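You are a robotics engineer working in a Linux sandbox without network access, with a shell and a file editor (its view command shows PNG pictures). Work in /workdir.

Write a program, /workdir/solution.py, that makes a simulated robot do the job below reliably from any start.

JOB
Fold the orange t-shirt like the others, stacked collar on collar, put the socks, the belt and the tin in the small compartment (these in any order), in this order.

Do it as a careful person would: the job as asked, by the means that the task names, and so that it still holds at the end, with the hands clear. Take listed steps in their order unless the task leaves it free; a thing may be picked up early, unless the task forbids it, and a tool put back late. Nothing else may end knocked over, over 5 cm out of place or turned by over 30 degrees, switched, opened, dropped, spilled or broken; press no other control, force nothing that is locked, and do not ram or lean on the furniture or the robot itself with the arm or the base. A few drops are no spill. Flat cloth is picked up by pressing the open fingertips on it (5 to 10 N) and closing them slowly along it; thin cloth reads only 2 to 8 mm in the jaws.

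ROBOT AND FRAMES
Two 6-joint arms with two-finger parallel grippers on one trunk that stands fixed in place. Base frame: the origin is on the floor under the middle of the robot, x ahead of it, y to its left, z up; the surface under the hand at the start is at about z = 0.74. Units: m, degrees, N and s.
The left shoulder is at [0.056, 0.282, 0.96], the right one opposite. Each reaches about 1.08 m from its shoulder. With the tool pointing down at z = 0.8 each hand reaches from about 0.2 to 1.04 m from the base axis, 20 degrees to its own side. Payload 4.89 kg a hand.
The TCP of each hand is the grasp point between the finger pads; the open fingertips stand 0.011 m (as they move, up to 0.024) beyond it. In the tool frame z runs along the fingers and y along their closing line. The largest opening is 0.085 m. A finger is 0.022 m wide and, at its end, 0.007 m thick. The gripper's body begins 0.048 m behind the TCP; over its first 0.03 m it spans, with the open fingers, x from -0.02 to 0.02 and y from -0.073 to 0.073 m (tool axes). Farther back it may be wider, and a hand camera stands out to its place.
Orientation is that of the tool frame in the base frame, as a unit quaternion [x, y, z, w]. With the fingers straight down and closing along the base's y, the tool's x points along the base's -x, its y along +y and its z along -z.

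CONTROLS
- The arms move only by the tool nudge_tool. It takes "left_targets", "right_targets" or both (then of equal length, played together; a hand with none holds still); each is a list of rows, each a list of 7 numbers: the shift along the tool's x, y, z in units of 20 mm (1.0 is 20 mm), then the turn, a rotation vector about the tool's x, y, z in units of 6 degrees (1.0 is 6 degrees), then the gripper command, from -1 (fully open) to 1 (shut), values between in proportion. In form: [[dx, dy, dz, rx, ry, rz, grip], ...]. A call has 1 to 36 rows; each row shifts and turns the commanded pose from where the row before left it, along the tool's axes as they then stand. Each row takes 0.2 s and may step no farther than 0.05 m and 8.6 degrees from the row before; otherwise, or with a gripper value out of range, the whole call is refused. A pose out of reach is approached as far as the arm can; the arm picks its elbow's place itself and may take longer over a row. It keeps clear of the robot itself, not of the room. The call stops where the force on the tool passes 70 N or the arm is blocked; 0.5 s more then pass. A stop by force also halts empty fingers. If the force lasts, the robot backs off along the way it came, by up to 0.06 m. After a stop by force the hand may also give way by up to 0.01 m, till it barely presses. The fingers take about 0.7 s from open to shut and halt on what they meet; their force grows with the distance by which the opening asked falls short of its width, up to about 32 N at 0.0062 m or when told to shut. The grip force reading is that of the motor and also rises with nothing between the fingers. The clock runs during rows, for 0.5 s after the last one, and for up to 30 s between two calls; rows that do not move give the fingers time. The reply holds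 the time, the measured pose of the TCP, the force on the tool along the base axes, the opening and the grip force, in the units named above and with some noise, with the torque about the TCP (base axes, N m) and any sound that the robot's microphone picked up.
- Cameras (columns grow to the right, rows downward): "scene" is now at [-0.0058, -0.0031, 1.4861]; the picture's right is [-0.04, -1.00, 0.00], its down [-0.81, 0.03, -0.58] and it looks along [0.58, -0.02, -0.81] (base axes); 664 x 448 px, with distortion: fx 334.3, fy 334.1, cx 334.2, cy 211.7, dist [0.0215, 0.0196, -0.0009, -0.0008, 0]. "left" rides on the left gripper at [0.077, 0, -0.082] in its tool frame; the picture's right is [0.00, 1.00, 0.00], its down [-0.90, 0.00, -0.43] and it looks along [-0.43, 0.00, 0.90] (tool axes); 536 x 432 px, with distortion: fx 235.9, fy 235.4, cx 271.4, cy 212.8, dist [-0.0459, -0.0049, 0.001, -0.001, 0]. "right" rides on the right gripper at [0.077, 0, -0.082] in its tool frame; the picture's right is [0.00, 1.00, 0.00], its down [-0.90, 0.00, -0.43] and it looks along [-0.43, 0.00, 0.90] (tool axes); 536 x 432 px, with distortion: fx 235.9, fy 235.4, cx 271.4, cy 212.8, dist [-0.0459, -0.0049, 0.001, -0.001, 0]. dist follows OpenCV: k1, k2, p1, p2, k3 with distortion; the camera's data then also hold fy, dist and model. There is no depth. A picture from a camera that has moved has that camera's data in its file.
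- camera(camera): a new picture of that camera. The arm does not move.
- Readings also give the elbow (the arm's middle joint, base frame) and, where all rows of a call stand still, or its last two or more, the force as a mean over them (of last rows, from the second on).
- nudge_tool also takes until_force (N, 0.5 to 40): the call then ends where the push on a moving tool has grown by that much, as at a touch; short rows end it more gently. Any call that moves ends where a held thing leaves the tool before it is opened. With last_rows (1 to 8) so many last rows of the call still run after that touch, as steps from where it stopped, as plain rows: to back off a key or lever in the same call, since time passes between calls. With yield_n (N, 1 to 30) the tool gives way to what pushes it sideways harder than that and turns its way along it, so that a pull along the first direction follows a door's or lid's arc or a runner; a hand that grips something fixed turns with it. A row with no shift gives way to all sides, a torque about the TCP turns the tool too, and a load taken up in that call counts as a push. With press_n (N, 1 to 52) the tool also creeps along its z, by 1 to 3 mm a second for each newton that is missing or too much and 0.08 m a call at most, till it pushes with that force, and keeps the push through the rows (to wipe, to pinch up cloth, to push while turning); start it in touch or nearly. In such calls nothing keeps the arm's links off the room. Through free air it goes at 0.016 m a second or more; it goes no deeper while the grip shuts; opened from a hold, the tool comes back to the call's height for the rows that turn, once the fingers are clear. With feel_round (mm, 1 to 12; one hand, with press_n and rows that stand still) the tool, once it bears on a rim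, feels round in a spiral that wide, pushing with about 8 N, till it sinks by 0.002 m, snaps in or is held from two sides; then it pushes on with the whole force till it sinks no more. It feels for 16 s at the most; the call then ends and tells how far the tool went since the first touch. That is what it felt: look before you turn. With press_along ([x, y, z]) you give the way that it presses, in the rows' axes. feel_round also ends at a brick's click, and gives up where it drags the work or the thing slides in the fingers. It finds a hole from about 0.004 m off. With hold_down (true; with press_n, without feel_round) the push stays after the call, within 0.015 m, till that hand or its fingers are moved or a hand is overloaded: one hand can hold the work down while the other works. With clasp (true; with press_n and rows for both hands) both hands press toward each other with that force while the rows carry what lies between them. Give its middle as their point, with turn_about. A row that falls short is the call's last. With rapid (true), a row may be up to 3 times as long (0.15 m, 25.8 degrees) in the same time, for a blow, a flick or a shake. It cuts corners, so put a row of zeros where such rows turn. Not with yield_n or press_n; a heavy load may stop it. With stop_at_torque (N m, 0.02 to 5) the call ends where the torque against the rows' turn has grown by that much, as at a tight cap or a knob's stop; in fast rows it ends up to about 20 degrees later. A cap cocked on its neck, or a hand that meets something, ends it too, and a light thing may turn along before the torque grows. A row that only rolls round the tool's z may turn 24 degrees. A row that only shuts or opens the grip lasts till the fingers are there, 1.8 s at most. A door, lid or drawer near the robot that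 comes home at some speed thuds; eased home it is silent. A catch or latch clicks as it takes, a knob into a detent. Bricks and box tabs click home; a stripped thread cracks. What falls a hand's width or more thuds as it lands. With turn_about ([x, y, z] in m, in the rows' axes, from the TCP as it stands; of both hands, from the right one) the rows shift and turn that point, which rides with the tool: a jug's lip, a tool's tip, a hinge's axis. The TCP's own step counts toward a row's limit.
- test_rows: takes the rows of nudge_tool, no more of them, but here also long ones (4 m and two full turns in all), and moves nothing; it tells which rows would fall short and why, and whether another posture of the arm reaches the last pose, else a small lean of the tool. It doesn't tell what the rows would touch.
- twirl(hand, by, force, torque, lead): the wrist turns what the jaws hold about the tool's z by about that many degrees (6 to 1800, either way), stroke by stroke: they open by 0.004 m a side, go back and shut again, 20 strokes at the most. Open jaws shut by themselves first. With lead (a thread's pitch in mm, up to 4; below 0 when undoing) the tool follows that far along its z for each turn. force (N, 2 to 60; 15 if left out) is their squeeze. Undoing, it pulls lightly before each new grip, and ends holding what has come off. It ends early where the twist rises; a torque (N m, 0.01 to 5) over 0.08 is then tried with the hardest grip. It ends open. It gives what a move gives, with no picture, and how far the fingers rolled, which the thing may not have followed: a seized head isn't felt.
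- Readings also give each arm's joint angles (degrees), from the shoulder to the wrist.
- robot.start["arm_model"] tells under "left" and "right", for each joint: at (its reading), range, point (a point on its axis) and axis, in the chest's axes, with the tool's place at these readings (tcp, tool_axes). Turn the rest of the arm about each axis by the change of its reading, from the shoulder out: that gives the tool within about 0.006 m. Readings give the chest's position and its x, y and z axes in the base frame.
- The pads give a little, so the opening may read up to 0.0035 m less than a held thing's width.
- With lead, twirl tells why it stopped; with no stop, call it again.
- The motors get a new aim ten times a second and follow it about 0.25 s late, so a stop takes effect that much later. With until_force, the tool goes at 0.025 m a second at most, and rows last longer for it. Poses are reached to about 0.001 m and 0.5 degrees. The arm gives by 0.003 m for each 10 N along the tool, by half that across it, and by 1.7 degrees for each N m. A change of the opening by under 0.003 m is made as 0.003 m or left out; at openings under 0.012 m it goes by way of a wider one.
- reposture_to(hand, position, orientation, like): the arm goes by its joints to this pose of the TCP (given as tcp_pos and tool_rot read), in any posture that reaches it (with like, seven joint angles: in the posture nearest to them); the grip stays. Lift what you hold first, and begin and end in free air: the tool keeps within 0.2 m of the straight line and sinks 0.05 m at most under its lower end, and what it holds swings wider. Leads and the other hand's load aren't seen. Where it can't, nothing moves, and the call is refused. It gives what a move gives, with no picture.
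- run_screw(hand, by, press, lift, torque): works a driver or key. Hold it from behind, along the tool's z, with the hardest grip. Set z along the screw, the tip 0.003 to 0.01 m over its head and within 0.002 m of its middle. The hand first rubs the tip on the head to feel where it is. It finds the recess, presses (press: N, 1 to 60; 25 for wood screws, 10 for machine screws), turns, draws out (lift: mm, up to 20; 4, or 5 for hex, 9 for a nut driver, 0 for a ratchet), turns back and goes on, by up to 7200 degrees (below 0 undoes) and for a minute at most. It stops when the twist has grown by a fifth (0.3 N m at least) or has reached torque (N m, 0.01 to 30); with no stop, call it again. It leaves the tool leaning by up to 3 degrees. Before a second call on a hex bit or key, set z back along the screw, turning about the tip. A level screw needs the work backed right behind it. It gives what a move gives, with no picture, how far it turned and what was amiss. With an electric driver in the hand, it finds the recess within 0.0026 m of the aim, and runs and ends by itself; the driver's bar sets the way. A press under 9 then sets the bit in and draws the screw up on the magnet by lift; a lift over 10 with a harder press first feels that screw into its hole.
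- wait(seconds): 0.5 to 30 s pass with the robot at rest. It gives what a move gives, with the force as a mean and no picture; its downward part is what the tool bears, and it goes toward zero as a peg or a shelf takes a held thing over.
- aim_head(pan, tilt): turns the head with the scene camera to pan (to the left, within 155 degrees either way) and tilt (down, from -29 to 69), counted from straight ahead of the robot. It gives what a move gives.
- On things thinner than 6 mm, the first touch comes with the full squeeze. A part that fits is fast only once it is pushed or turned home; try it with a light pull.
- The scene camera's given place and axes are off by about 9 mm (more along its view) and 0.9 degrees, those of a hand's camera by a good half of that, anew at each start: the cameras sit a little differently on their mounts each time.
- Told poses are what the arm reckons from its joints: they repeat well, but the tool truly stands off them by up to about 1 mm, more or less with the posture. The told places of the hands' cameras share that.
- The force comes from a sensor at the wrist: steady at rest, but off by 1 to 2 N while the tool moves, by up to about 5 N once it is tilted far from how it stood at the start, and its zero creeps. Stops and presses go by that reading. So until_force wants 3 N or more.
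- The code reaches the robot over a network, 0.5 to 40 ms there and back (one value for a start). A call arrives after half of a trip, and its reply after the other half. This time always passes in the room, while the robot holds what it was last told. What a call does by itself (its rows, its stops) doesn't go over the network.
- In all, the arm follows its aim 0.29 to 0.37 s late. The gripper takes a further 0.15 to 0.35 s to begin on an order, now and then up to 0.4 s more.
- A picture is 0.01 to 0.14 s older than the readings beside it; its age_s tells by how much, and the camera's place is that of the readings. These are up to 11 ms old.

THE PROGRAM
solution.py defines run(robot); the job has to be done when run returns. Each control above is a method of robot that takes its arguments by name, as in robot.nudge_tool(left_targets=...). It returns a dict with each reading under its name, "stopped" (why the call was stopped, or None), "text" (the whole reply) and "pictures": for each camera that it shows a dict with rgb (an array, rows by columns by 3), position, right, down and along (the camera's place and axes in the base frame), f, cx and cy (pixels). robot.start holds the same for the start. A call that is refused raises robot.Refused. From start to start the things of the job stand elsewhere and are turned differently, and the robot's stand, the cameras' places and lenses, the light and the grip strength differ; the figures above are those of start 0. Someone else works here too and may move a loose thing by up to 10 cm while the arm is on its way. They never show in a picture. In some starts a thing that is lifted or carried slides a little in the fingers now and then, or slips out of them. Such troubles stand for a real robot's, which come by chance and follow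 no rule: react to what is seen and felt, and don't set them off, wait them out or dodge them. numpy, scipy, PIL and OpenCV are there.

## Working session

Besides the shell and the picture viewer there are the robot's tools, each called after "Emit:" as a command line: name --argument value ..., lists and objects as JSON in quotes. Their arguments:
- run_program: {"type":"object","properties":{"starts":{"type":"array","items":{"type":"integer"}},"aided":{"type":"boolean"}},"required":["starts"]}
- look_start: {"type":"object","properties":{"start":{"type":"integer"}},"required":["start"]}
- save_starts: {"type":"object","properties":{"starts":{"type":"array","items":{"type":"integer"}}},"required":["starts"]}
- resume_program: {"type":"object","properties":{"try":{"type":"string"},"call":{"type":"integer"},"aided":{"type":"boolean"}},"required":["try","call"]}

Start 0 reads:
time_s: 0.0
left_tcp_pos: [0.5646, 0.2725, 1.1084]
left_tool_rot: [-0.001, 1.0, 0.0, 0.0]
left_wrist_force: [0.0, 0.0, 0.0]
left_torque: [0.0, 0.0, 0.0]
left_grip_width: 0.0851
left_gripper_force: 0.0
left_joint angles: [1.5, 2.4, 0.0, 92.6, 95.0, 90.0, 1.6]
left_elbow: [0.078, 0.4129, 1.385]
right_tcp_pos: [0.6367, -0.2252, 1.0923]
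right_tool_rot: [0.001, 1.0, 0.0, 0.0]
right_wrist_force: [0.0, 0.0, 0.0]
right_torque: [0.0, 0.0, 0.0]
right_grip_width: 0.0851
right_gripper_force: 0.0
right_joint angles: [6.0, 14.2, 0.0, 81.4, 95.5, 90.0, 6.0]
right_elbow: [0.163, -0.4022, 1.372]
chest position: [0.0, 0.0002, 0.9601]
chest axes: [[1.0, -0.0004, 0.0], [0.0004, 1.0, 0.0], [0.0, 0.0, 1.0]]
head pan, tilt: [-2.2, 54.3]
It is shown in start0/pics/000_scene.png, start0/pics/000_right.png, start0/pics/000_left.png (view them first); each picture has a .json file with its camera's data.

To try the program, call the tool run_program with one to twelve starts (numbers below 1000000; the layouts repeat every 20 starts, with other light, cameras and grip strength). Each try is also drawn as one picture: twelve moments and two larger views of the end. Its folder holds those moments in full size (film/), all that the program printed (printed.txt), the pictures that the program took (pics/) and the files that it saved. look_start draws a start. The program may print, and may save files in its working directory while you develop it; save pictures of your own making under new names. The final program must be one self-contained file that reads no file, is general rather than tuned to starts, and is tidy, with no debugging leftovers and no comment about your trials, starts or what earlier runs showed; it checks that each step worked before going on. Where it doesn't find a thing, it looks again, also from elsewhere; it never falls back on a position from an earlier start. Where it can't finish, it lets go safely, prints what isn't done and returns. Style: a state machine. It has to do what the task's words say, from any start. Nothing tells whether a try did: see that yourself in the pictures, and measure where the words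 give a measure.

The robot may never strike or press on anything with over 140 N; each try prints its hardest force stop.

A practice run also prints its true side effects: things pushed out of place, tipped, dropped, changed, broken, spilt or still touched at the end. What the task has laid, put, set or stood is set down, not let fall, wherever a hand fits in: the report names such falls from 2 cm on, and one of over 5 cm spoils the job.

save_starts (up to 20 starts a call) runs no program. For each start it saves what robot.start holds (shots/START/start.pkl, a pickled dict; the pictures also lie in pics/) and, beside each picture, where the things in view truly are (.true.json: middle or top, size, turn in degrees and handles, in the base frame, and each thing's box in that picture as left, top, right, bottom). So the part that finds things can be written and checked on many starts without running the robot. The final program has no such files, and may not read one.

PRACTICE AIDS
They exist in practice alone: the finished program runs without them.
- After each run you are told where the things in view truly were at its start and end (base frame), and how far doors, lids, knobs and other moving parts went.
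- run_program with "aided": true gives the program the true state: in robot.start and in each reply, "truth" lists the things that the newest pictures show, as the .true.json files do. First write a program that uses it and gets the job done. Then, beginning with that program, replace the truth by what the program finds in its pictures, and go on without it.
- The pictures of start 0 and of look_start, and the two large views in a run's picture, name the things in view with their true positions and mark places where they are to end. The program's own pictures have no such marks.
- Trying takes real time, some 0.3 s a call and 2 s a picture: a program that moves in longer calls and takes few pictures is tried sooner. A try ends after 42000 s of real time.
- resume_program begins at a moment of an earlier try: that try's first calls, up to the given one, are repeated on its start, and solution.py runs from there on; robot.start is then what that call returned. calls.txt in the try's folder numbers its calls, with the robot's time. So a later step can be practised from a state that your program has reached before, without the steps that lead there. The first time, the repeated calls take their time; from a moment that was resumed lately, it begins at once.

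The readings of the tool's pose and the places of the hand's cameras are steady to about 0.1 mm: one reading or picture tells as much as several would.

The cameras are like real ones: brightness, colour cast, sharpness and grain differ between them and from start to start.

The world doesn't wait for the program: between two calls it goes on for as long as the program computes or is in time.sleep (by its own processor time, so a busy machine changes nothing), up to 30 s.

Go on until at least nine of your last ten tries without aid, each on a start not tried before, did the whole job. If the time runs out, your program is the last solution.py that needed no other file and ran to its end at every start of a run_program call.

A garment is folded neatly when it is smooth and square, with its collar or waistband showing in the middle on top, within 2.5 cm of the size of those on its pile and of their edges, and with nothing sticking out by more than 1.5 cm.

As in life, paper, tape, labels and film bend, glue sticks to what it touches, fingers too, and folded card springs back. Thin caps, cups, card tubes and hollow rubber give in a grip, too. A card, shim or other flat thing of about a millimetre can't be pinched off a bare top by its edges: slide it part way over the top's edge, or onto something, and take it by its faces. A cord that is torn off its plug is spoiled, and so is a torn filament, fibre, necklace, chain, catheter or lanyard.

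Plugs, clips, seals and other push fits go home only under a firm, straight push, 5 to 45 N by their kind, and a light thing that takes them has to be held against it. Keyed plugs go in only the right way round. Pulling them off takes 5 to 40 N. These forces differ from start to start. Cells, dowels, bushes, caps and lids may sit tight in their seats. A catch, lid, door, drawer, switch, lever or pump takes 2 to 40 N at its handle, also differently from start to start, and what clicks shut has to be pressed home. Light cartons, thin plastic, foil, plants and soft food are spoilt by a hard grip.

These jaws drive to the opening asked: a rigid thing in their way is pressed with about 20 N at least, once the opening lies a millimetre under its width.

```bash
cd /workdir; ls -laR . | head -50; nproc; free -g; python3 -c "import cv2, numpy, scipy; print(cv2.__version__, numpy.__version__, scipy.__version__)"
```

```text
.:
total 16
drwxr-xr-x  4 agent agent 4096 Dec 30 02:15 .
drwxr-xr-x 22 root  root  4096 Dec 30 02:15 ..
drwxr-xr-x  2 agent agent 4096 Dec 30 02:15 pics
drwxr-xr-x  3 agent agent 4096 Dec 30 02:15 start0

./pics:
total 8
drwxr-xr-x 2 agent agent 4096 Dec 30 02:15 .
drwxr-xr-x 4 agent agent 4096 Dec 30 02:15 ..

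./start0:
total 12
drwxr-xr-x 3 agent agent 4096 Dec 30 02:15 .
drwxr-xr-x 4 agent agent 4096 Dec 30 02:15 ..
drwxr-xr-x 2 agent agent 4096 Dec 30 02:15 pics

./start0/pics:
total 1044
drwxr-xr-x 2 agent agent   4096 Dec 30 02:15 .
drwxr-xr-x 3 agent agent   4096 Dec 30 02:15 ..
-rw-r--r-- 1 agent agent    272 Jan  1  1970 000_left.json
-rw-r--r-- 1 agent agent 306614 Jan  1  1970 000_left.png
-rw-r--r-- 1 agent agent    274 Jan  1  1970 000_right.json
-rw-r--r-- 1 agent agent 348017 Jan  1  1970 000_right.png
-rw-r--r-- 1 agent agent    280 Jan  1  1970 000_scene.json
-rw-r--r-- 1 agent agent 393042 Jan  1  1970 000_scene.png
2
               total        used        free      shared  buff/cache   available
Mem:               3           0           3           0           0           3
Swap:              0           0           0
4.12.0 2.3.5 1.16.1
```

View /workdir/start0/pics/000_scene.png

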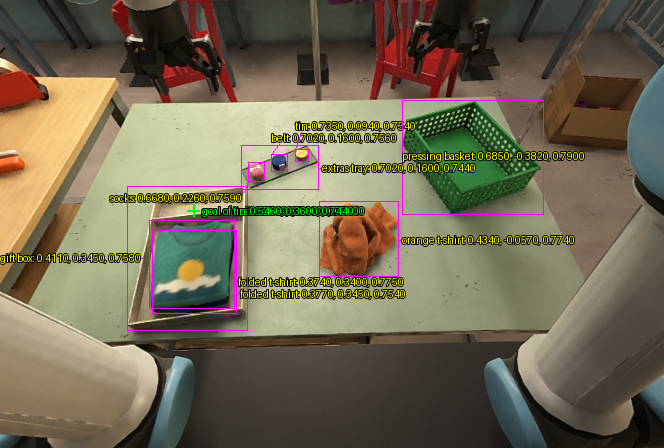

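View /workdir/start0/pics/000_left.png

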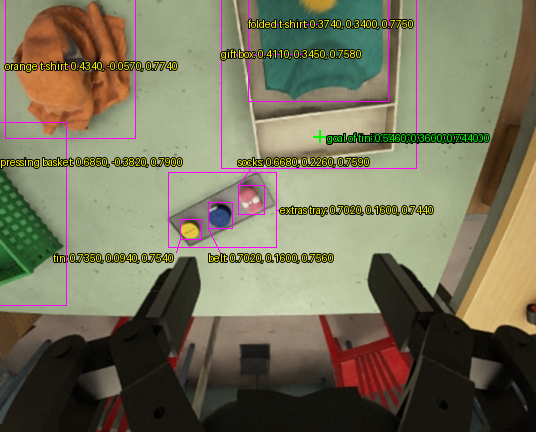

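View /workdir/start0/pics/000_right.png

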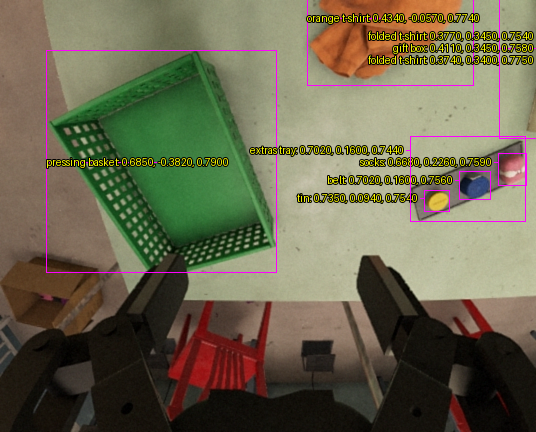

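Emit:
save_starts --starts '[0,1,2,3,4,5,6,7,8,9,10,11,12,13,14,15,16,17,18,19]'

```text
shots/0: start.pkl, pics/000_scene.true.json, pics/000_right.true.json, pics/000_left.true.json
shots/1: start.pkl, pics/000_scene.true.json, pics/000_right.true.json, pics/000_left.true.json
shots/2: start.pkl, pics/000_scene.true.json, pics/000_right.true.json, pics/000_left.true.json
shots/3: start.pkl, pics/000_scene.true.json, pics/000_right.true.json, pics/000_left.true.json
shots/4: start.pkl, pics/000_scene.true.json, pics/000_right.true.json, pics/000_left.true.json
shots/5: start.pkl, pics/000_scene.true.json, pics/000_right.true.json, pics/000_left.true.json
shots/6: start.pkl, pics/000_scene.true.json, pics/000_right.true.json, pics/000_left.true.json
shots/7: start.pkl, pics/000_scene.true.json, pics/000_right.true.json, pics/000_left.true.json
shots/8: start.pkl, pics/000_scene.true.json, pics/000_right.true.json, pics/000_left.true.json
shots/9: start.pkl, pics/000_scene.true.json, pics/000_right.true.json, pics/000_left.true.json
shots/10: start.pkl, pics/000_scene.true.json, pics/000_right.true.json, pics/000_left.true.json
shots/11: start.pkl, pics/000_scene.true.json, pics/000_right.true.json, pics/000_left.true.json
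shots/12: start.pkl, pics/000_scene.true.json, pics/000_right.true.json, pics/000_left.true.json
shots/13: start.pkl, pics/000_scene.true.json, pics/000_right.true.json, pics/000_left.true.json
shots/14: start.pkl, pics/000_scene.true.json, pics/000_right.true.json, pics/000_left.true.json
shots/15: start.pkl, pics/000_scene.true.json, pics/000_right.true.json, pics/000_left.true.json
shots/16: start.pkl, pics/000_scene.true.json, pics/000_right.true.json, pics/000_left.true.json
shots/17: start.pkl, pics/000_scene.true.json, pics/000_right.true.json, pics/000_left.true.json
shots/18: start.pkl, pics/000_scene.true.json, pics/000_right.true.json, pics/000_left.true.json
shots/19: start.pkl, pics/000_scene.true.json, pics/000_right.true.json, pics/000_left.true.json
```

```bash
cd /workdir; cat start0/pics/*.json; ls -R shots | head -30; pip list 2>/dev/null; which gcc g++ cc clang
```

```text
{"position": [0.4865, 0.272, 1.1889], "right": [-0.0019, 1.0, 0.0008], "down": [0.9027, 0.0014, 0.4304], "along": [0.4304, 0.0016, -0.9027], "f": 235.9, "cx": 271.4, "cy": 212.8, "fy": 235.4, "dist": [-0.0459, -0.0049, 0.001, -0.001, 0], "model": "radial", "age_s": 0.049}{"position": [0.5593, -0.2267, 1.1731], "right": [0.0008, 1.0, 0.0008], "down": [0.9028, -0.0011, 0.4302], "along": [0.4302, 0.0004, -0.9028], "f": 235.9, "cx": 271.4, "cy": 212.8, "fy": 235.4, "dist": [-0.0459, -0.0049, 0.001, -0.001, 0], "model": "radial", "age_s": 0.039}{"position": [-0.0058, -0.0031, 1.4861], "right": [-0.0384, -0.9993, 0.0], "down": [-0.8117, 0.0312, -0.5833], "along": [0.5829, -0.0224, -0.8123], "f": 334.3, "cx": 334.2, "cy": 211.7, "fy": 334.1, "dist": [0.0215, 0.0196, -0.0009, -0.0008, 0], "model": "radial", "age_s": 0.026}shots:
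0
1
10
11
12
13
14
15
16
17
18
19
2
3
4
5
6
7
8
9

shots/0:
pics
start.pkl

shots/0/pics:
000_left.json
000_left.png
000_left.true.jsonwhich: no gcc in (/usr/local/sbin:/usr/local/bin:/usr/sbin:/usr/bin:/sbin:/bin)
which: no g++ in (/usr/local/sbin:/usr/local/bin:/usr/sbin:/usr/bin:/sbin:/bin)
which: no cc in (/usr/local/sbin:/usr/local/bin:/usr/sbin:/usr/bin:/sbin:/bin)
which: no clang in (/usr/local/sbin:/usr/local/bin:/usr/sbin:/usr/bin:/sbin:/bin)
```

```bash
cd /workdir; cat shots/0/pics/000_scene.true.json; echo; python3 -c "
import pickle
d=pickle.load(open('shots/0/start.pkl','rb'))
for k,v in d.items():
    if k=='pictures':
        for c,p in v.items(): print(c,{a:(b if a!='rgb' else b.shape) for a,b in p.items()})
    else: print(k,v)
"; python3 -c "
import pkgutil
print([m.name for m in pkgutil.iter_modules() if 'site-packages' in str(m.module_finder) or 'dist-packages' in str(m.module_finder)])"; python3 --version
python3 -c "
import cv2, numpy as np
for b in range(0,20,4):
    ims=[cv2.imread(f'shots/{i}/pics/000_scene.png') for i in range(b,b+4)]
    for i,im in enumerate(ims): cv2.putText(im,str(b+i),(10,30),0,1,(0,255,255),2)
    cv2.imwrite(f'/tmp/m{b//4}.png',np.vstack([np.hstack(ims[:2]),np.hstack(ims[2:])]))
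"
```

```text
{"time_s": 0.0, "things": [{"name": "orange t-shirt", "centre": [0.434, -0.057, 0.774], "corners": [[0.484, -0.171, 0.751], [0.529, -0.115, 0.776], [0.364, 0.042, 0.744], [0.335, -0.002, 0.746]], "top_z": 0.857, "own_corners": [[0.354, -0.064, 0.742], [0.426, -0.053, 0.741], [0.483, -0.154, 0.741], [0.379, 0.019, 0.741]], "lies_open": 0.19, "neck": [0.521, -0.08, 0.748], "box": [319, 201, 398, 276]}, {"name": "socks", "centre": [0.668, 0.226, 0.759], "size": [0.036, 0.056, 0.03], "yaw": -63.0, "tilt": 0, "foot_top_z": [0.744, 0.774], "box": [248, 162, 264, 181]}, {"name": "small compartment", "top": [0.546, 0.36, 0.744], "size": [0.23, 0.07], "yaw": -83.0}, {"name": "belt", "centre": [0.702, 0.16, 0.756], "size": [0.044, 0.046, 0.025], "yaw": -63.0, "tilt": 0, "foot_top_z": [0.744, 0.769], "box": [271, 154, 287, 171]}, {"name": "tin", "centre": [0.735, 0.094, 0.754], "size": [0.038, 0.037, 0.02], "yaw": -63.0, "tilt": 0, "foot_top_z": [0.744, 0.764], "box": [295, 149, 308, 161]}, {"name": "pressing basket", "centre": [0.685, -0.382, 0.79], "size": [0.296, 0.236, 0.1], "yaw": 19.0, "tilt": 0, "foot_top_z": [0.74, 0.84], "box": [402, 100, 543, 214]}, {"name": "folded t-shirt", "centre": [0.374, 0.34, 0.775], "size": [0.189, 0.229, 0.021], "yaw": -83.0, "tilt": 0, "foot_top_z": [0.765, 0.786], "box": [149, 220, 234, 308]}, {"name": "gift box", "centre": [0.411, 0.345, 0.758], "size": [0.24, 0.35, 0.036], "yaw": -83.0, "tilt": 0, "foot_top_z": [0.74, 0.776], "box": [127, 186, 247, 330]}, {"name": "extras tray", "centre": [0.702, 0.16, 0.744], "size": [0.22, 0.08, 0.008], "yaw": -63.0, "tilt": 0, "foot_top_z": [0.74, 0.748], "box": [241, 145, 318, 189]}, {"name": "folded t-shirt", "centre": [0.377, 0.345, 0.754], "size": [0.189, 0.229, 0.021], "yaw": -84.0, "tilt":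 0, "foot_top_z": [0.742, 0.766], "box": [152, 230, 236, 313]}]}
stopped None
text time_s: 0.0
left_tcp_pos: [0.5646, 0.2725, 1.1084]
left_tool_rot: [-0.001, 1.0, 0.0, 0.0]
left_wrist_force: [0.0, 0.0, 0.0]
left_torque: [0.0, 0.0, 0.0]
left_grip_width: 0.0851
left_gripper_force: 0.0
left_joint angles: [1.5, 2.4, 0.0, 92.6, 95.0, 90.0, 1.6]
left_elbow: [0.078, 0.4129, 1.385]
right_tcp_pos: [0.6367, -0.2252, 1.0923]
right_tool_rot: [0.001, 1.0, 0.0, 0.0]
right_wrist_force: [0.0, 0.0, 0.0]
right_torque: [0.0, 0.0, 0.0]
right_grip_width: 0.0851
right_gripper_force: 0.0
right_joint angles: [6.0, 14.2, 0.0, 81.4, 95.5, 90.0, 6.0]
right_elbow: [0.163, -0.4022, 1.372]
chest position: [0.0, 0.0002, 0.9601]
chest axes: [[1.0, -0.0004, 0.0], [0.0004, 1.0, 0.0], [0.0, 0.0, 1.0]]
head pan, tilt: [-2.2, 54.3]
time_s 0.0
left_tcp_pos [0.5646, 0.2725, 1.1084]
left_tool_rot [-0.001, 1.0, 0.0, 0.0]
left_wrist_force [0.0, 0.0, 0.0]
left_torque [0.0, 0.0, 0.0]
left_grip_width 0.0851
left_gripper_force 0.0
left_joint angles [1.5, 2.4, 0.0, 92.6, 95.0, 90.0, 1.6]
left_elbow [0.078, 0.4129, 1.385]
right_tcp_pos [0.6367, -0.2252, 1.0923]
right_tool_rot [0.001, 1.0, 0.0, 0.0]
right_wrist_force [0.0, 0.0, 0.0]
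right_torque [0.0, 0.0, 0.0]
right_grip_width 0.0851
right_gripper_force 0.0
right_joint angles [6.0, 14.2, 0.0, 81.4, 95.5, 90.0, 6.0]
right_elbow [0.163, -0.4022, 1.372]
chest position [0.0, 0.0002, 0.9601]
chest axes [[1.0, -0.0004, 0.0], [0.0004, 1.0, 0.0], [0.0, 0.0, 1.0]]
head pan, tilt [-2.2, 54.3]
scene {'position': array([-0.0058, -0.0031,  1.4861]), 'right': array([-0.0384, -0.9993,  0.    ]), 'down': array([-0.8117,  0.0312, -0.5833]), 'along': array([ 0.5829, -0.0224, -0.8123]), 'f': 334.3, 'cx': 334.2, 'cy': 211.7, 'fy': 334.1, 'dist': array([ 0.0215,  0.0196, -0.0009, -0.0008,  0.    ]), 'model': 'radial', 'age_s': 0.026, 'rgb': (448, 664, 3)}
right {'position': array([ 0.5593, -0.2267,  1.1731]), 'right': array([8.e-04, 1.e+00, 8.e-04]), 'down': array([ 0.9028, -0.0011,  0.4302]), 'along': array([ 4.302e-01,  4.000e-04, -9.028e-01]), 'f': 235.9, 'cx': 271.4, 'cy': 212.8, 'fy': 235.4, 'dist': array([-0.0459, -0.0049,  0.001 , -0.001 ,  0.    ]), 'model': 'radial', 'age_s': 0.039, 'rgb': (432, 536, 3)}
left {'position': array([0.4865, 0.272 , 1.1889]), 'right': array([-1.9e-03,  1.0e+00,  8.0e-04]), 'down': array([0.9027, 0.0014, 0.4304]), 'along': array([ 0.4304,  0.0016, -0.9027]), 'f': 235.9, 'cx': 271.4, 'cy': 212.8, 'fy': 235.4, 'dist': array([-0.0459, -0.0049,  0.001 , -0.001 ,  0.    ]), 'model': 'radial', 'age_s': 0.049, 'rgb': (432, 536, 3)}
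arm_model {'left': {'at': [1.49, 2.38, 0.0, 92.62, 95.01, 89.98, 1.62], 'range': [[-170.0, 170.0], [-95.0, 112.0], [0.0, 0.0], [2.0, 164.0], [-66.0, 273.0], [-170.0, 170.0], [-175.0, 175.0]], 'point': [[0.06, 0.42, 0.0], [0.0564, 0.282, 0.0], [0.0564, 0.282, 0.0], [0.0775, 0.4125, 0.4246], [0.4678, 0.4024, 0.3904], [0.4645, 0.2754, 0.3904], [0.5645, 0.2728, 0.2904]], 'axis': [[0.0, 0.0, -1.0], [0.0261, 0.9997, 0.0], [0.0, 0.0, 0.0], [0.0261, 0.9997, 0.0], [-0.0261, -0.9997, 0.0], [0.9997, -0.0261, 0.0001], [-0.0001, 0.0003, 1.0]], 'slides': [False, False, False, False, False, False, False], 'tcp': [0.5645, 0.2727, 0.1484], 'tool_axes': [[-1.0, -0.0021, -0.0001], [-0.0021, 1.0, -0.0003], [0.0001, -0.0003, -1.0]]}, 'right': {'at': [5.98, 14.17, 0.0, 81.39, 95.54, 90.01, 6.02], 'range': [[-170.0, 170.0], [-95.0, 112.0], [0.0, 0.0], [2.0, 164.0], [-66.0, 273.0], [-170.0, 170.0], [-175.0, 175.0]], 'point': [[0.06, -0.42, 0.0], [0.0456, -0.2828, 0.0], [0.0456, -0.2828, 0.0], [0.1627, -0.4022, 0.4121], [0.5508, -0.3616, 0.3741], [0.5375, -0.2353, 0.3741], [0.637, -0.2249, 0.2741]], 'axis': [[0.0, 0.0, 1.0], [-0.1042, 0.9946, 0.0], [0.0, 0.0, 0.0], [-0.1042, 0.9946, 0.0], [0.1042, -0.9946, 0.0], [-0.9946, -0.1042, 0.0002], [-0.0002, -0.0002, -1.0]], 'slides': [False, False, False, False, False, False, False], 'tcp': [0.6369, -0.2249, 0.1321], 'tool_axes': [[-1.0, 0.0007, 0.0002], [0.0007, 1.0, -0.0002], [-0.0002, -0.0002, -1.0]]}}
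['OpenGL', 'PIL', 'absl', 'etils', 'fsspec', 'glfw', 'importlib_resources', 'mujoco', 'numpy', 'scipy', 'typing_extensions', 'zipp']
Python 3.13.15
```

View /tmp/m0.png

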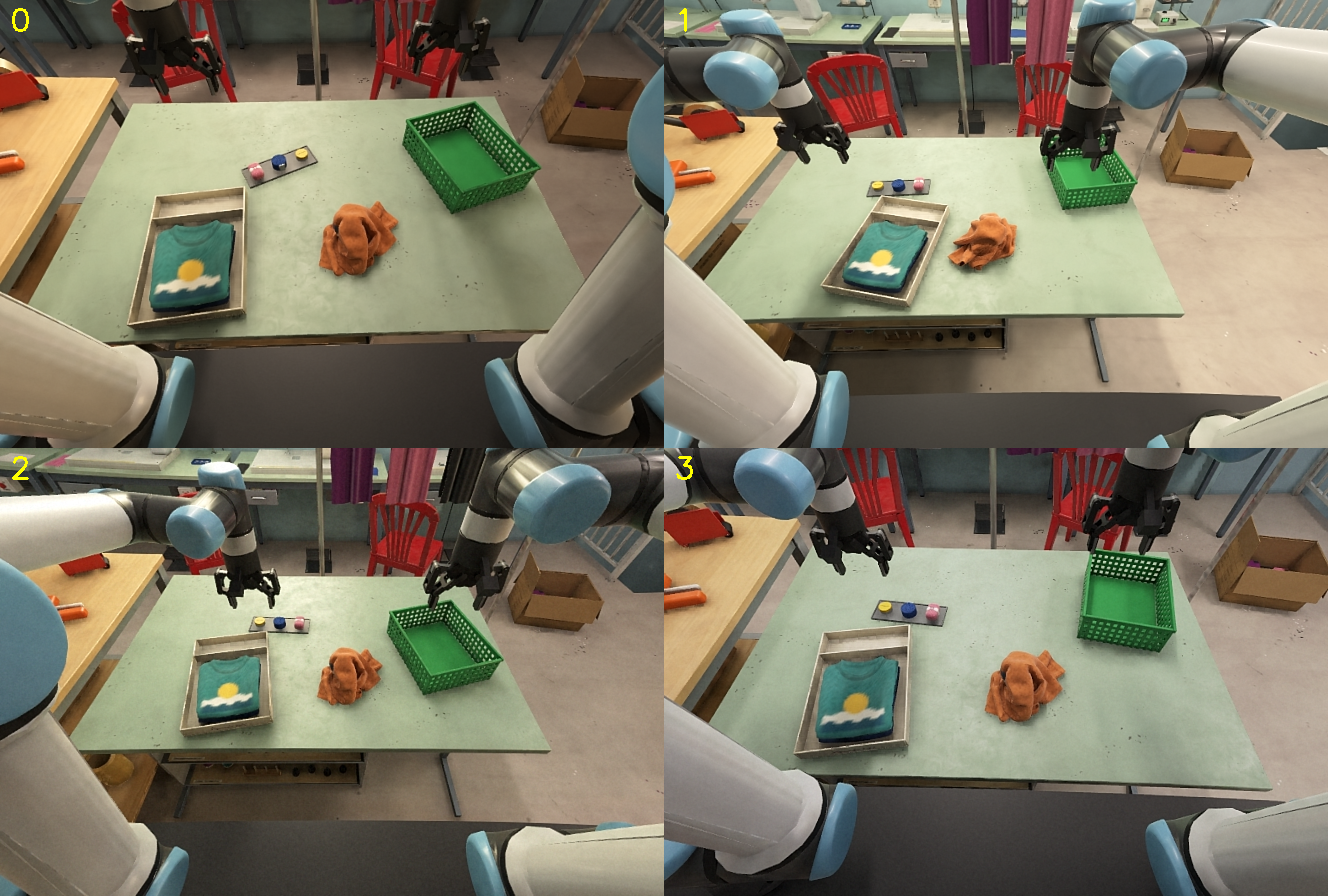

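View /tmp/m1.png

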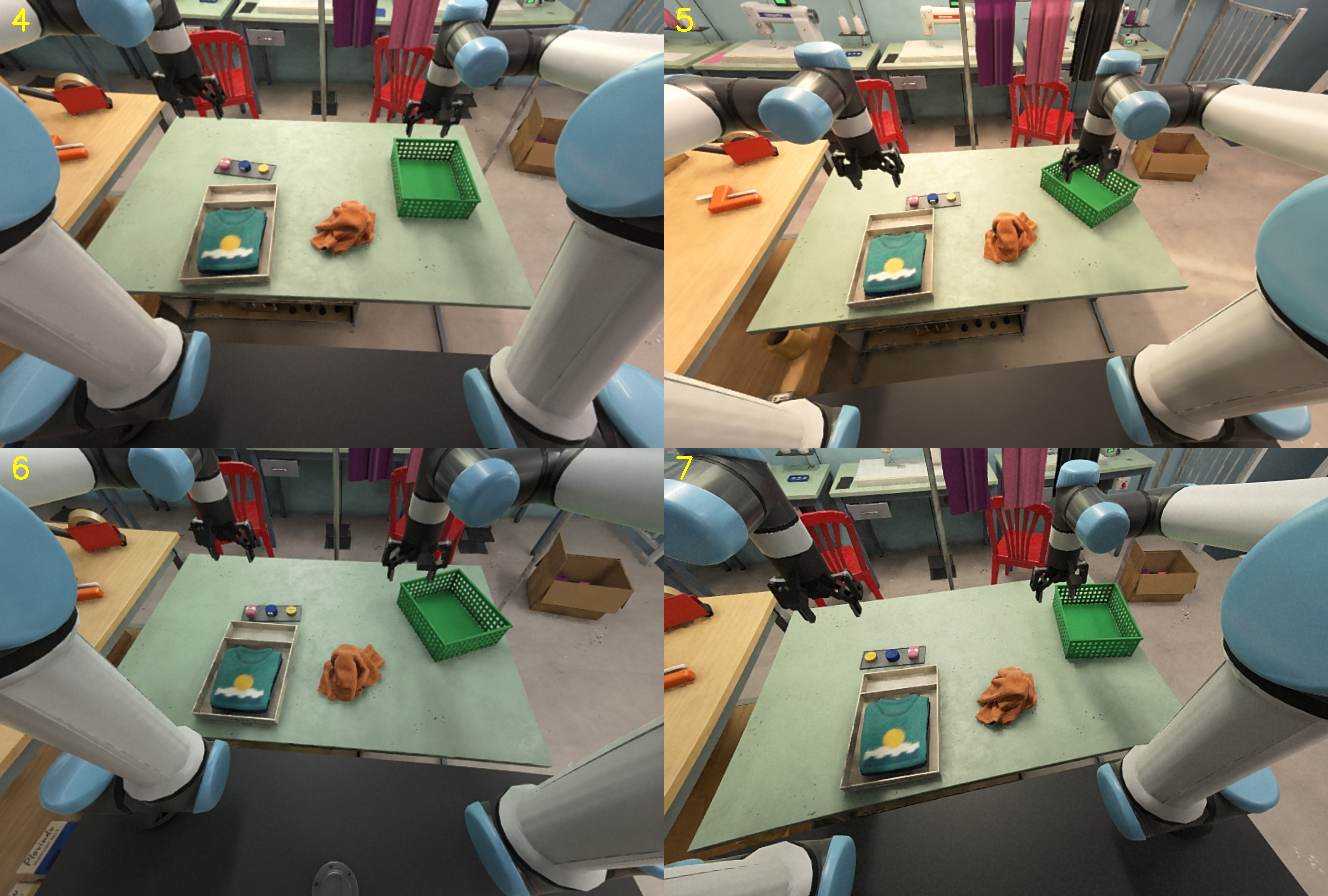

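View /tmp/m2.png

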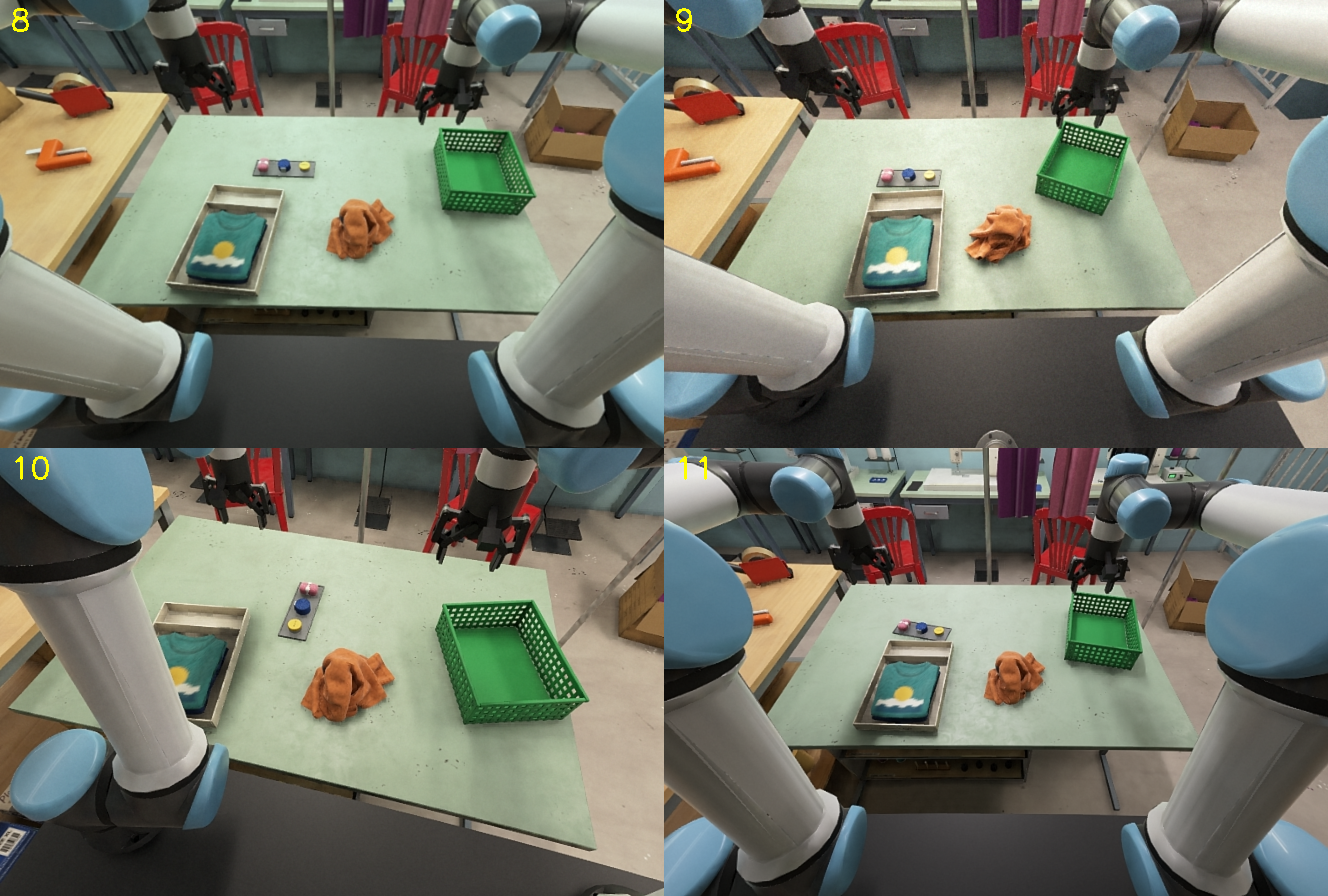

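View /tmp/m3.png

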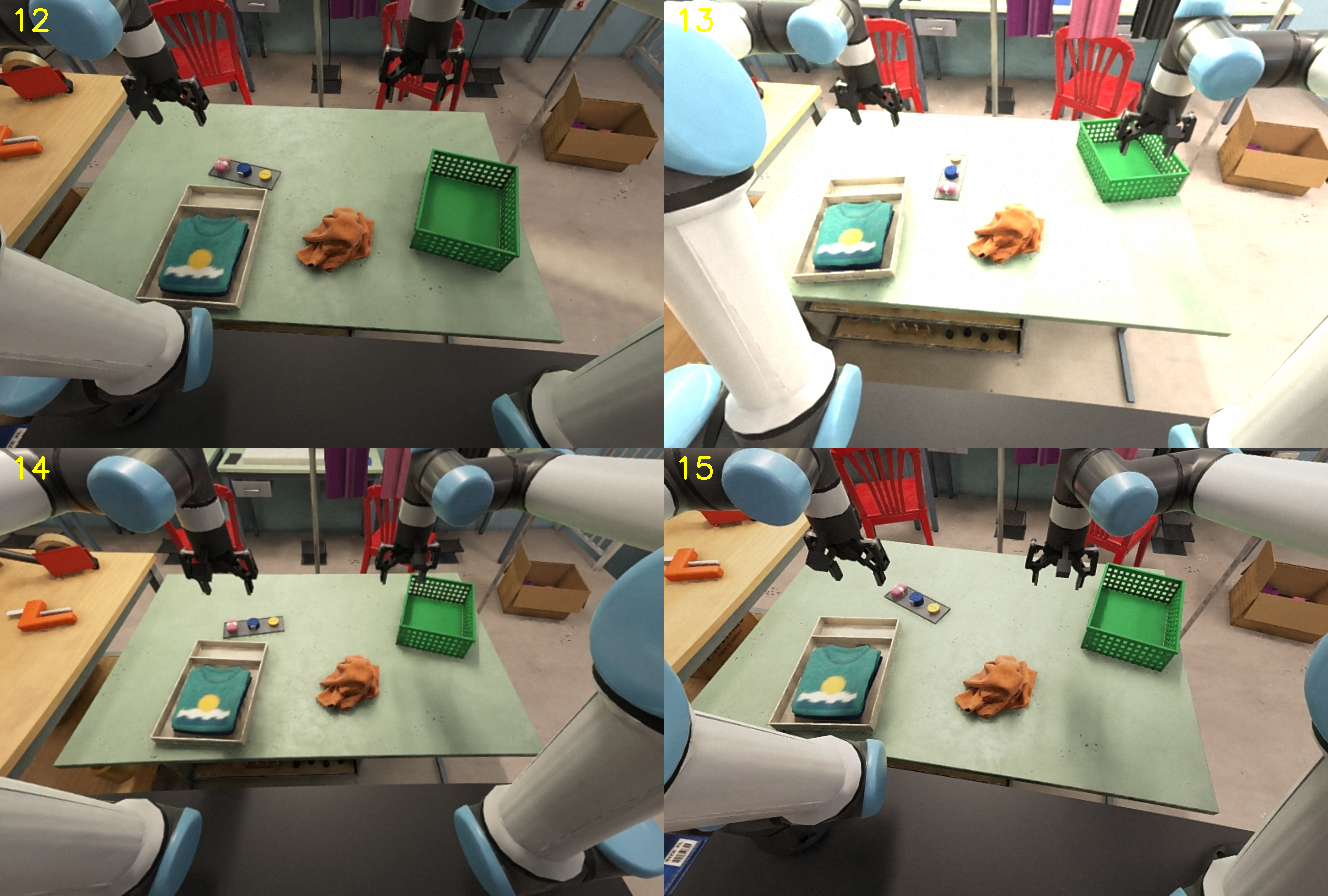

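View /tmp/m4.png

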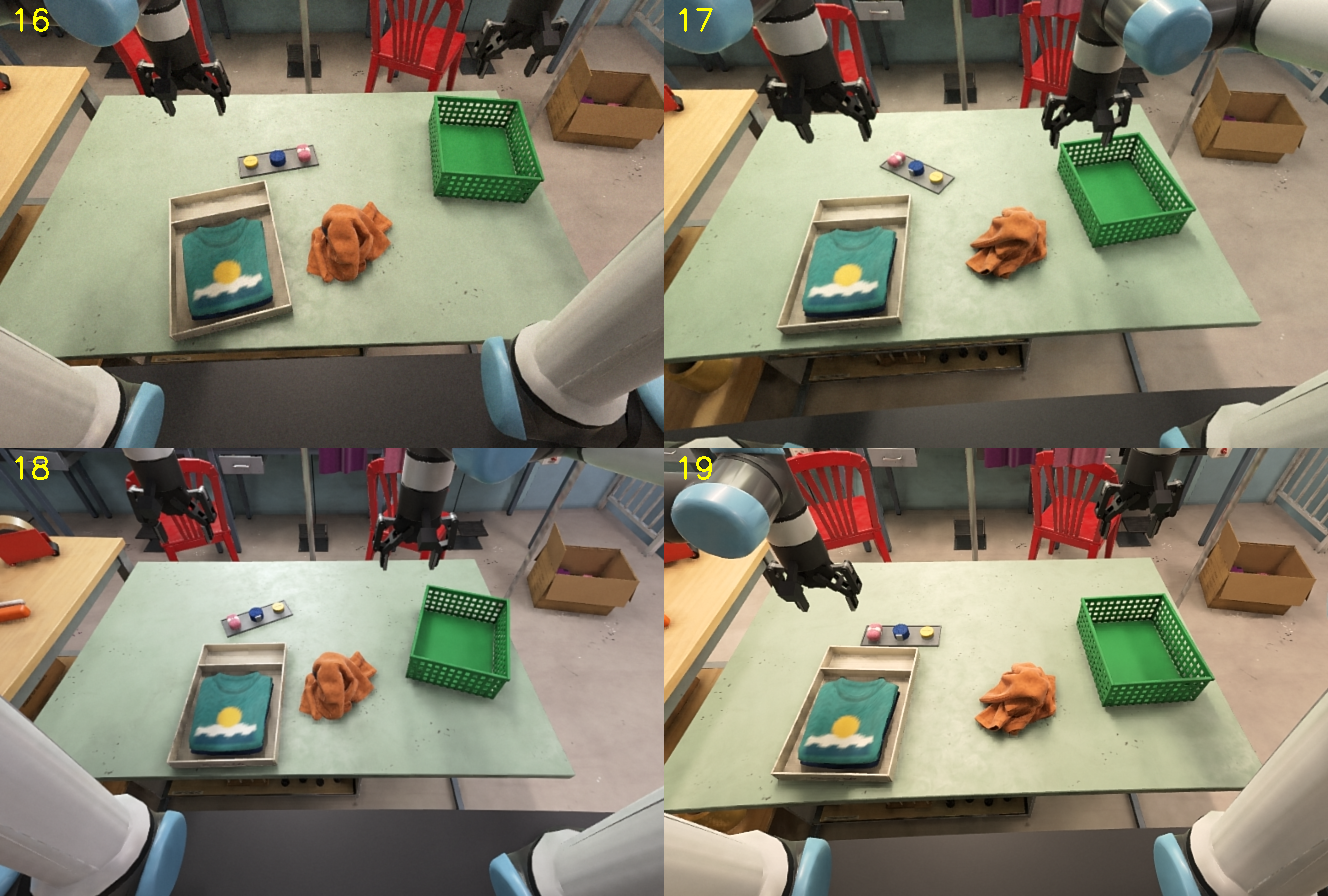

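```bash
cd /workdir; python3 -c "
import json,pickle
for i in range(20):
    d=json.load(open(f'shots/{i}/pics/000_scene.true.json'))
    s=pickle.load(open(f'shots/{i}/start.pkl','rb'))
    print(i, s['head pan, tilt'], s['left_tcp_pos'], s['right_tcp_pos'], s['pictures']['scene']['f'], s['pictures']['scene']['position'])
    T={t['name']:t for t in d['things']}
    t=T['orange t-shirt']; print('   shirt',t['centre'],t['top_z'],t['lies_open'],t['own_corners'],t.get('neck'))
    print('   ',' | '.join(f\"{n[:6]} {T[n]['centre'][:2]} {T[n]['yaw']}\" for n in ['gift box','folded t-shirt','pressing basket','extras tray'] if n in T))
"
python3 -c "import mujoco; print(mujoco.__version__)"
```

```text
0 [-2.2, 54.3] [0.5646, 0.2725, 1.1084] [0.6367, -0.2252, 1.0923] 334.3 [-0.0058 -0.0031  1.4861]
   shirt [0.434, -0.057, 0.774] 0.857 0.19 [[0.354, -0.064, 0.742], [0.426, -0.053, 0.741], [0.483, -0.154, 0.741], [0.379, 0.019, 0.741]] [0.521, -0.08, 0.748]
    gift b [0.411, 0.345] -83.0 | folded [0.377, 0.345] -84.0 | pressi [0.685, -0.382] 19.0 | extras [0.702, 0.16] -63.0
1 [0.5, 47.0] [0.6249, 0.416, 1.0351] [0.5334, -0.173, 1.0811] 299.1 [2.4000e-03 8.0000e-04 1.4969e+00]
   shirt [0.576, 0.026, 0.774] 0.857 0.2 [[0.656, 0.034, 0.742], [0.584, 0.023, 0.741], [0.527, 0.124, 0.741], [0.631, -0.05, 0.741]] [0.489, 0.05, 0.748]
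    gift b [0.568, 0.307] -102.0 | folded [0.532, 0.309] -102.0 | extras [0.836, 0.351] 93.0
2 [-1.5, 48.4] [0.6065, 0.1967, 1.0252] [0.4962, -0.2602, 1.1109] 299.7 [ 9.0000e-04 -2.3000e-03  1.4947e+00]
   shirt [0.584, -0.057, 0.774] 0.857 0.19 [[0.504, -0.065, 0.742], [0.576, -0.053, 0.741], [0.633, -0.154, 0.741], [0.529, 0.019, 0.741]] [0.671, -0.08, 0.748]
    gift b [0.579, 0.312] -80.0 | folded [0.545, 0.311] -80.0 | pressi [0.695, -0.357] 16.0 | extras [0.838, 0.191] 87.0
3 [2.1, 54.0] [0.5599, 0.307, 1.0161] [0.5205, -0.2073, 1.1137] 326.5 [-0.0054  0.0029  1.4865]
   shirt [0.434, -0.057, 0.774] 0.857 0.19 [[0.354, -0.064, 0.742], [0.426, -0.053, 0.741], [0.483, -0.154, 0.741], [0.379, 0.019, 0.741]] [0.521, -0.08, 0.748]
    gift b [0.425, 0.36] -81.0 | folded [0.391, 0.36] -82.0 | pressi [0.728, -0.361] -12.0 | extras [0.69, 0.288] 84.0
4 [2.4, 50.7] [0.616, 0.3521, 1.0899] [0.6736, -0.231, 1.0141] 283.9 [-0.0017  0.0035  1.4913]
   shirt [0.526, -0.024, 0.774] 0.857 0.2 [[0.606, -0.016, 0.742], [0.534, -0.028, 0.741], [0.477, 0.073, 0.741], [0.581, -0.1, 0.741]] [0.439, 0.0, 0.748]
    gift b [0.506, 0.324] -85.0 | folded [0.472, 0.324] -86.0 | pressi [0.732, -0.31] 0.0 | extras [0.789, 0.363] -97.0
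5 [-6.2, 45.9] [0.5438, 0.2422, 1.0737] [0.5396, -0.2983, 1.0478] 269.9 [ 0.0048 -0.0099  1.4965]
   shirt [0.584, -0.106, 0.774] 0.857 0.19 [[0.504, -0.114, 0.742], [0.576, -0.103, 0.741], [0.633, -0.204, 0.741], [0.529, -0.03, 0.741]] [0.671, -0.13, 0.748]
    gift b [0.56, 0.278] -88.0 | folded [0.526, 0.278] -88.0 | pressi [0.786, -0.447] 29.0 | extras [0.81, 0.177] -87.0
6 [3.7, 55.4] [0.5914, 0.322, 1.046] [0.5433, -0.1383, 1.0448] 266.9 [-0.0073  0.0051  1.4846]
   shirt [0.434, -0.007, 0.774] 0.857 0.19 [[0.354, -0.014, 0.742], [0.426, -0.003, 0.741], [0.483, -0.104, 0.741], [0.379, 0.069, 0.741]] [0.521, -0.03, 0.748]
    gift b [0.427, 0.31] -91.0 | folded [0.391, 0.31] -91.0 | pressi [0.679, -0.334] 23.0 | extras [0.677, 0.299] -85.0
7 [-11.2, 52.1] [0.5021, 0.2486, 1.0973] [0.5548, -0.2824, 1.0167] 270.5 [-0.0047 -0.0161  1.4893]
   shirt [0.426, -0.124, 0.774] 0.857 0.2 [[0.506, -0.116, 0.742], [0.434, -0.128, 0.741], [0.377, -0.027, 0.741], [0.48, -0.2, 0.741]] [0.338, -0.1, 0.748]
    gift b [0.412, 0.213] -93.0 | folded [0.376, 0.212] -93.0 | pressi [0.661, -0.495] -10.0 | extras [0.671, 0.24] 85.0
8 [1.4, 52.7] [0.5668, 0.3013, 1.1136] [0.6339, -0.2505, 1.0366] 288.8 [-0.0039  0.002   1.4885]
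   shirt [0.484, -0.057, 0.774] 0.857 0.19 [[0.404, -0.064, 0.742], [0.476, -0.053, 0.741], [0.533, -0.154, 0.741], [0.429, 0.019, 0.741]] [0.571, -0.08, 0.748]
    gift b [0.458, 0.321] -95.0 | folded [0.421, 0.32] -95.0 | pressi [0.708, -0.455] -5.0 | extras [0.75, 0.206] -91.0
9 [-1.2, 54.7] [0.5492, 0.352, 1.1022] [0.564, -0.2162, 1.0498] 277.8 [-0.0062 -0.0016  1.4856]
   shirt [0.426, -0.024, 0.774] 0.857 0.2 [[0.506, -0.016, 0.742], [0.434, -0.028, 0.741], [0.377, 0.073, 0.741], [0.481, -0.1, 0.741]] [0.339, 0.0, 0.748]
    gift b [0.412, 0.278] -87.0 | folded [0.378, 0.278] -88.0 | pressi [0.675, -0.31] -26.0 | extras [0.672, 0.302] -91.0
10 [12.8, 53.8] [0.6647, 0.3985, 1.0103] [0.5523, -0.0969, 1.0779] 348.8 [-0.0072  0.0179  1.4868]
   shirt [0.434, 0.093, 0.774] 0.857 0.19 [[0.354, 0.086, 0.742], [0.426, 0.097, 0.741], [0.483, -0.004, 0.741], [0.379, 0.169, 0.741]] [0.522, 0.07, 0.748]
    gift b [0.416, 0.506] -82.0 | folded [0.382, 0.507] -82.0 | pressi [0.575, -0.264] 17.0 | extras [0.663, 0.273] -180.0
11 [0.2, 47.7] [0.6641, 0.3396, 1.0782] [0.6688, -0.2642, 1.0516] 278.5 [1.6000e-03 2.0000e-04 1.4957e+00]
   shirt [0.584, -0.057, 0.774] 0.857 0.19 [[0.504, -0.065, 0.742], [0.576, -0.053, 0.741], [0.633, -0.154, 0.741], [0.529, 0.019, 0.741]] [0.671, -0.08, 0.748]
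    gift b [0.57, 0.288] -92.0 | folded [0.534, 0.288] -92.0 | pressi [0.801, -0.391] -12.0 | extras [0.833, 0.301] -104.0
12 [3.2, 55.3] [0.5228, 0.3735, 1.0606] [0.5489, -0.1132, 1.1161] 312.8 [-0.0071  0.0044  1.4847]
   shirt [0.426, 0.026, 0.774] 0.857 0.2 [[0.506, 0.034, 0.742], [0.434, 0.023, 0.741], [0.377, 0.124, 0.741], [0.481, -0.05, 0.741]] [0.339, 0.05, 0.748]
    gift b [0.401, 0.371] -91.0 | folded [0.366, 0.371] -92.0 | pressi [0.529, -0.315] -15.0 | extras [0.661, 0.341] -103.0
13 [4.2, 48.1] [0.6796, 0.3639, 1.0291] [0.6223, -0.2644, 1.0265] 337.5 [1.0000e-03 6.4000e-03 1.4951e+00]
   shirt [0.576, 0.026, 0.774] 0.857 0.2 [[0.656, 0.034, 0.742], [0.584, 0.022, 0.741], [0.527, 0.123, 0.741], [0.631, -0.05, 0.741]] [0.489, 0.05, 0.748]
    gift b [0.575, 0.456] -81.0 | folded [0.541, 0.456] -82.0 | pressi [0.897, -0.33] 13.0 | extras [0.81, 0.233] 0.0
14 [-0.9, 51.8] [0.5146, 0.2223, 1.0884] [0.59, -0.1917, 1.0594] 279.1 [-2.8000e-03 -1.3000e-03  1.4897e+00]
   shirt [0.476, -0.074, 0.774] 0.857 0.2 [[0.556, -0.066, 0.742], [0.484, -0.078, 0.741], [0.427, 0.023, 0.741], [0.531, -0.15, 0.741]] [0.388, -0.05, 0.748]
    gift b [0.465, 0.338] -94.0 | folded [0.429, 0.337] -95.0 | pressi [0.749, -0.396] -18.0 | extras [0.737, 0.273] -81.0
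15 [8.6, 53.7] [0.469, 0.3839, 1.0481] [0.5595, -0.0296, 1.0201] 317.7 [-0.006   0.0121  1.487 ]
   shirt [0.426, 0.076, 0.774] 0.857 0.2 [[0.506, 0.084, 0.742], [0.434, 0.072, 0.741], [0.377, 0.173, 0.741], [0.481, 0.0, 0.741]] [0.339, 0.1, 0.748]
    gift b [0.414, 0.508] -82.0 | folded [0.38, 0.509] -83.0 | pressi [0.723, -0.287] -13.0 | extras [0.707, 0.396] -114.0
16 [-2.5, 54.1] [0.5646, 0.2356, 1.0405] [0.6175, -0.3608, 1.0764] 358.5 [-0.0055 -0.0035  1.4864]
   shirt [0.434, -0.057, 0.774] 0.857 0.19 [[0.354, -0.064, 0.742], [0.426, -0.053, 0.741], [0.483, -0.154, 0.741], [0.379, 0.019, 0.741]] [0.521, -0.08, 0.748]
    gift b [0.416, 0.225] -77.0 | folded [0.382, 0.221] -77.0 | pressi [0.703, -0.427] -8.0 | extras [0.71, 0.124] 102.0
17 [-3.6, 49.5] [0.5118, 0.2289, 1.1066] [0.5263, -0.1905, 1.0633] 362.8 [-5.000e-04 -5.400e-03  1.493e+00]
   shirt [0.526, -0.074, 0.774] 0.857 0.2 [[0.606, -0.066, 0.742], [0.534, -0.077, 0.741], [0.477, 0.024, 0.741], [0.581, -0.15, 0.741]] [0.439, -0.05, 0.748]
    gift b [0.509, 0.3] -89.0 | folded [0.475, 0.299] -89.0 | pressi [0.667, -0.37] 8.0
18 [-1.1, 52.1] [0.6199, 0.3018, 1.1113] [0.5402, -0.1489, 1.0986] 319.8 [-0.0031 -0.0015  1.4892]
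   shirt [0.484, -0.007, 0.774] 0.857 0.19 [[0.404, -0.014, 0.742], [0.476, -0.003, 0.741], [0.533, -0.104, 0.741], [0.429, 0.069, 0.741]] [0.571, -0.03, 0.748]
    gift b [0.445, 0.255] -89.0 | folded [0.411, 0.255] -90.0 | pressi [0.62, -0.355] -18.0 | extras [0.757, 0.249] -63.0
19 [-2.3, 52.2] [0.5342, 0.3112, 1.0185] [0.6309, -0.2799, 1.1068] 348.6 [-0.0033 -0.0033  1.4892]
   shirt [0.476, -0.074, 0.774] 0.857 0.2 [[0.556, -0.066, 0.742], [0.484, -0.078, 0.741], [0.427, 0.023, 0.741], [0.531, -0.15, 0.741]] [0.388, -0.05, 0.748]
    gift b [0.465, 0.321] -94.0 | folded [0.429, 0.321] -94.0 | pressi [0.603, -0.385] 3.0 | extras [0.708, 0.251] -92.0
3.10.0
```

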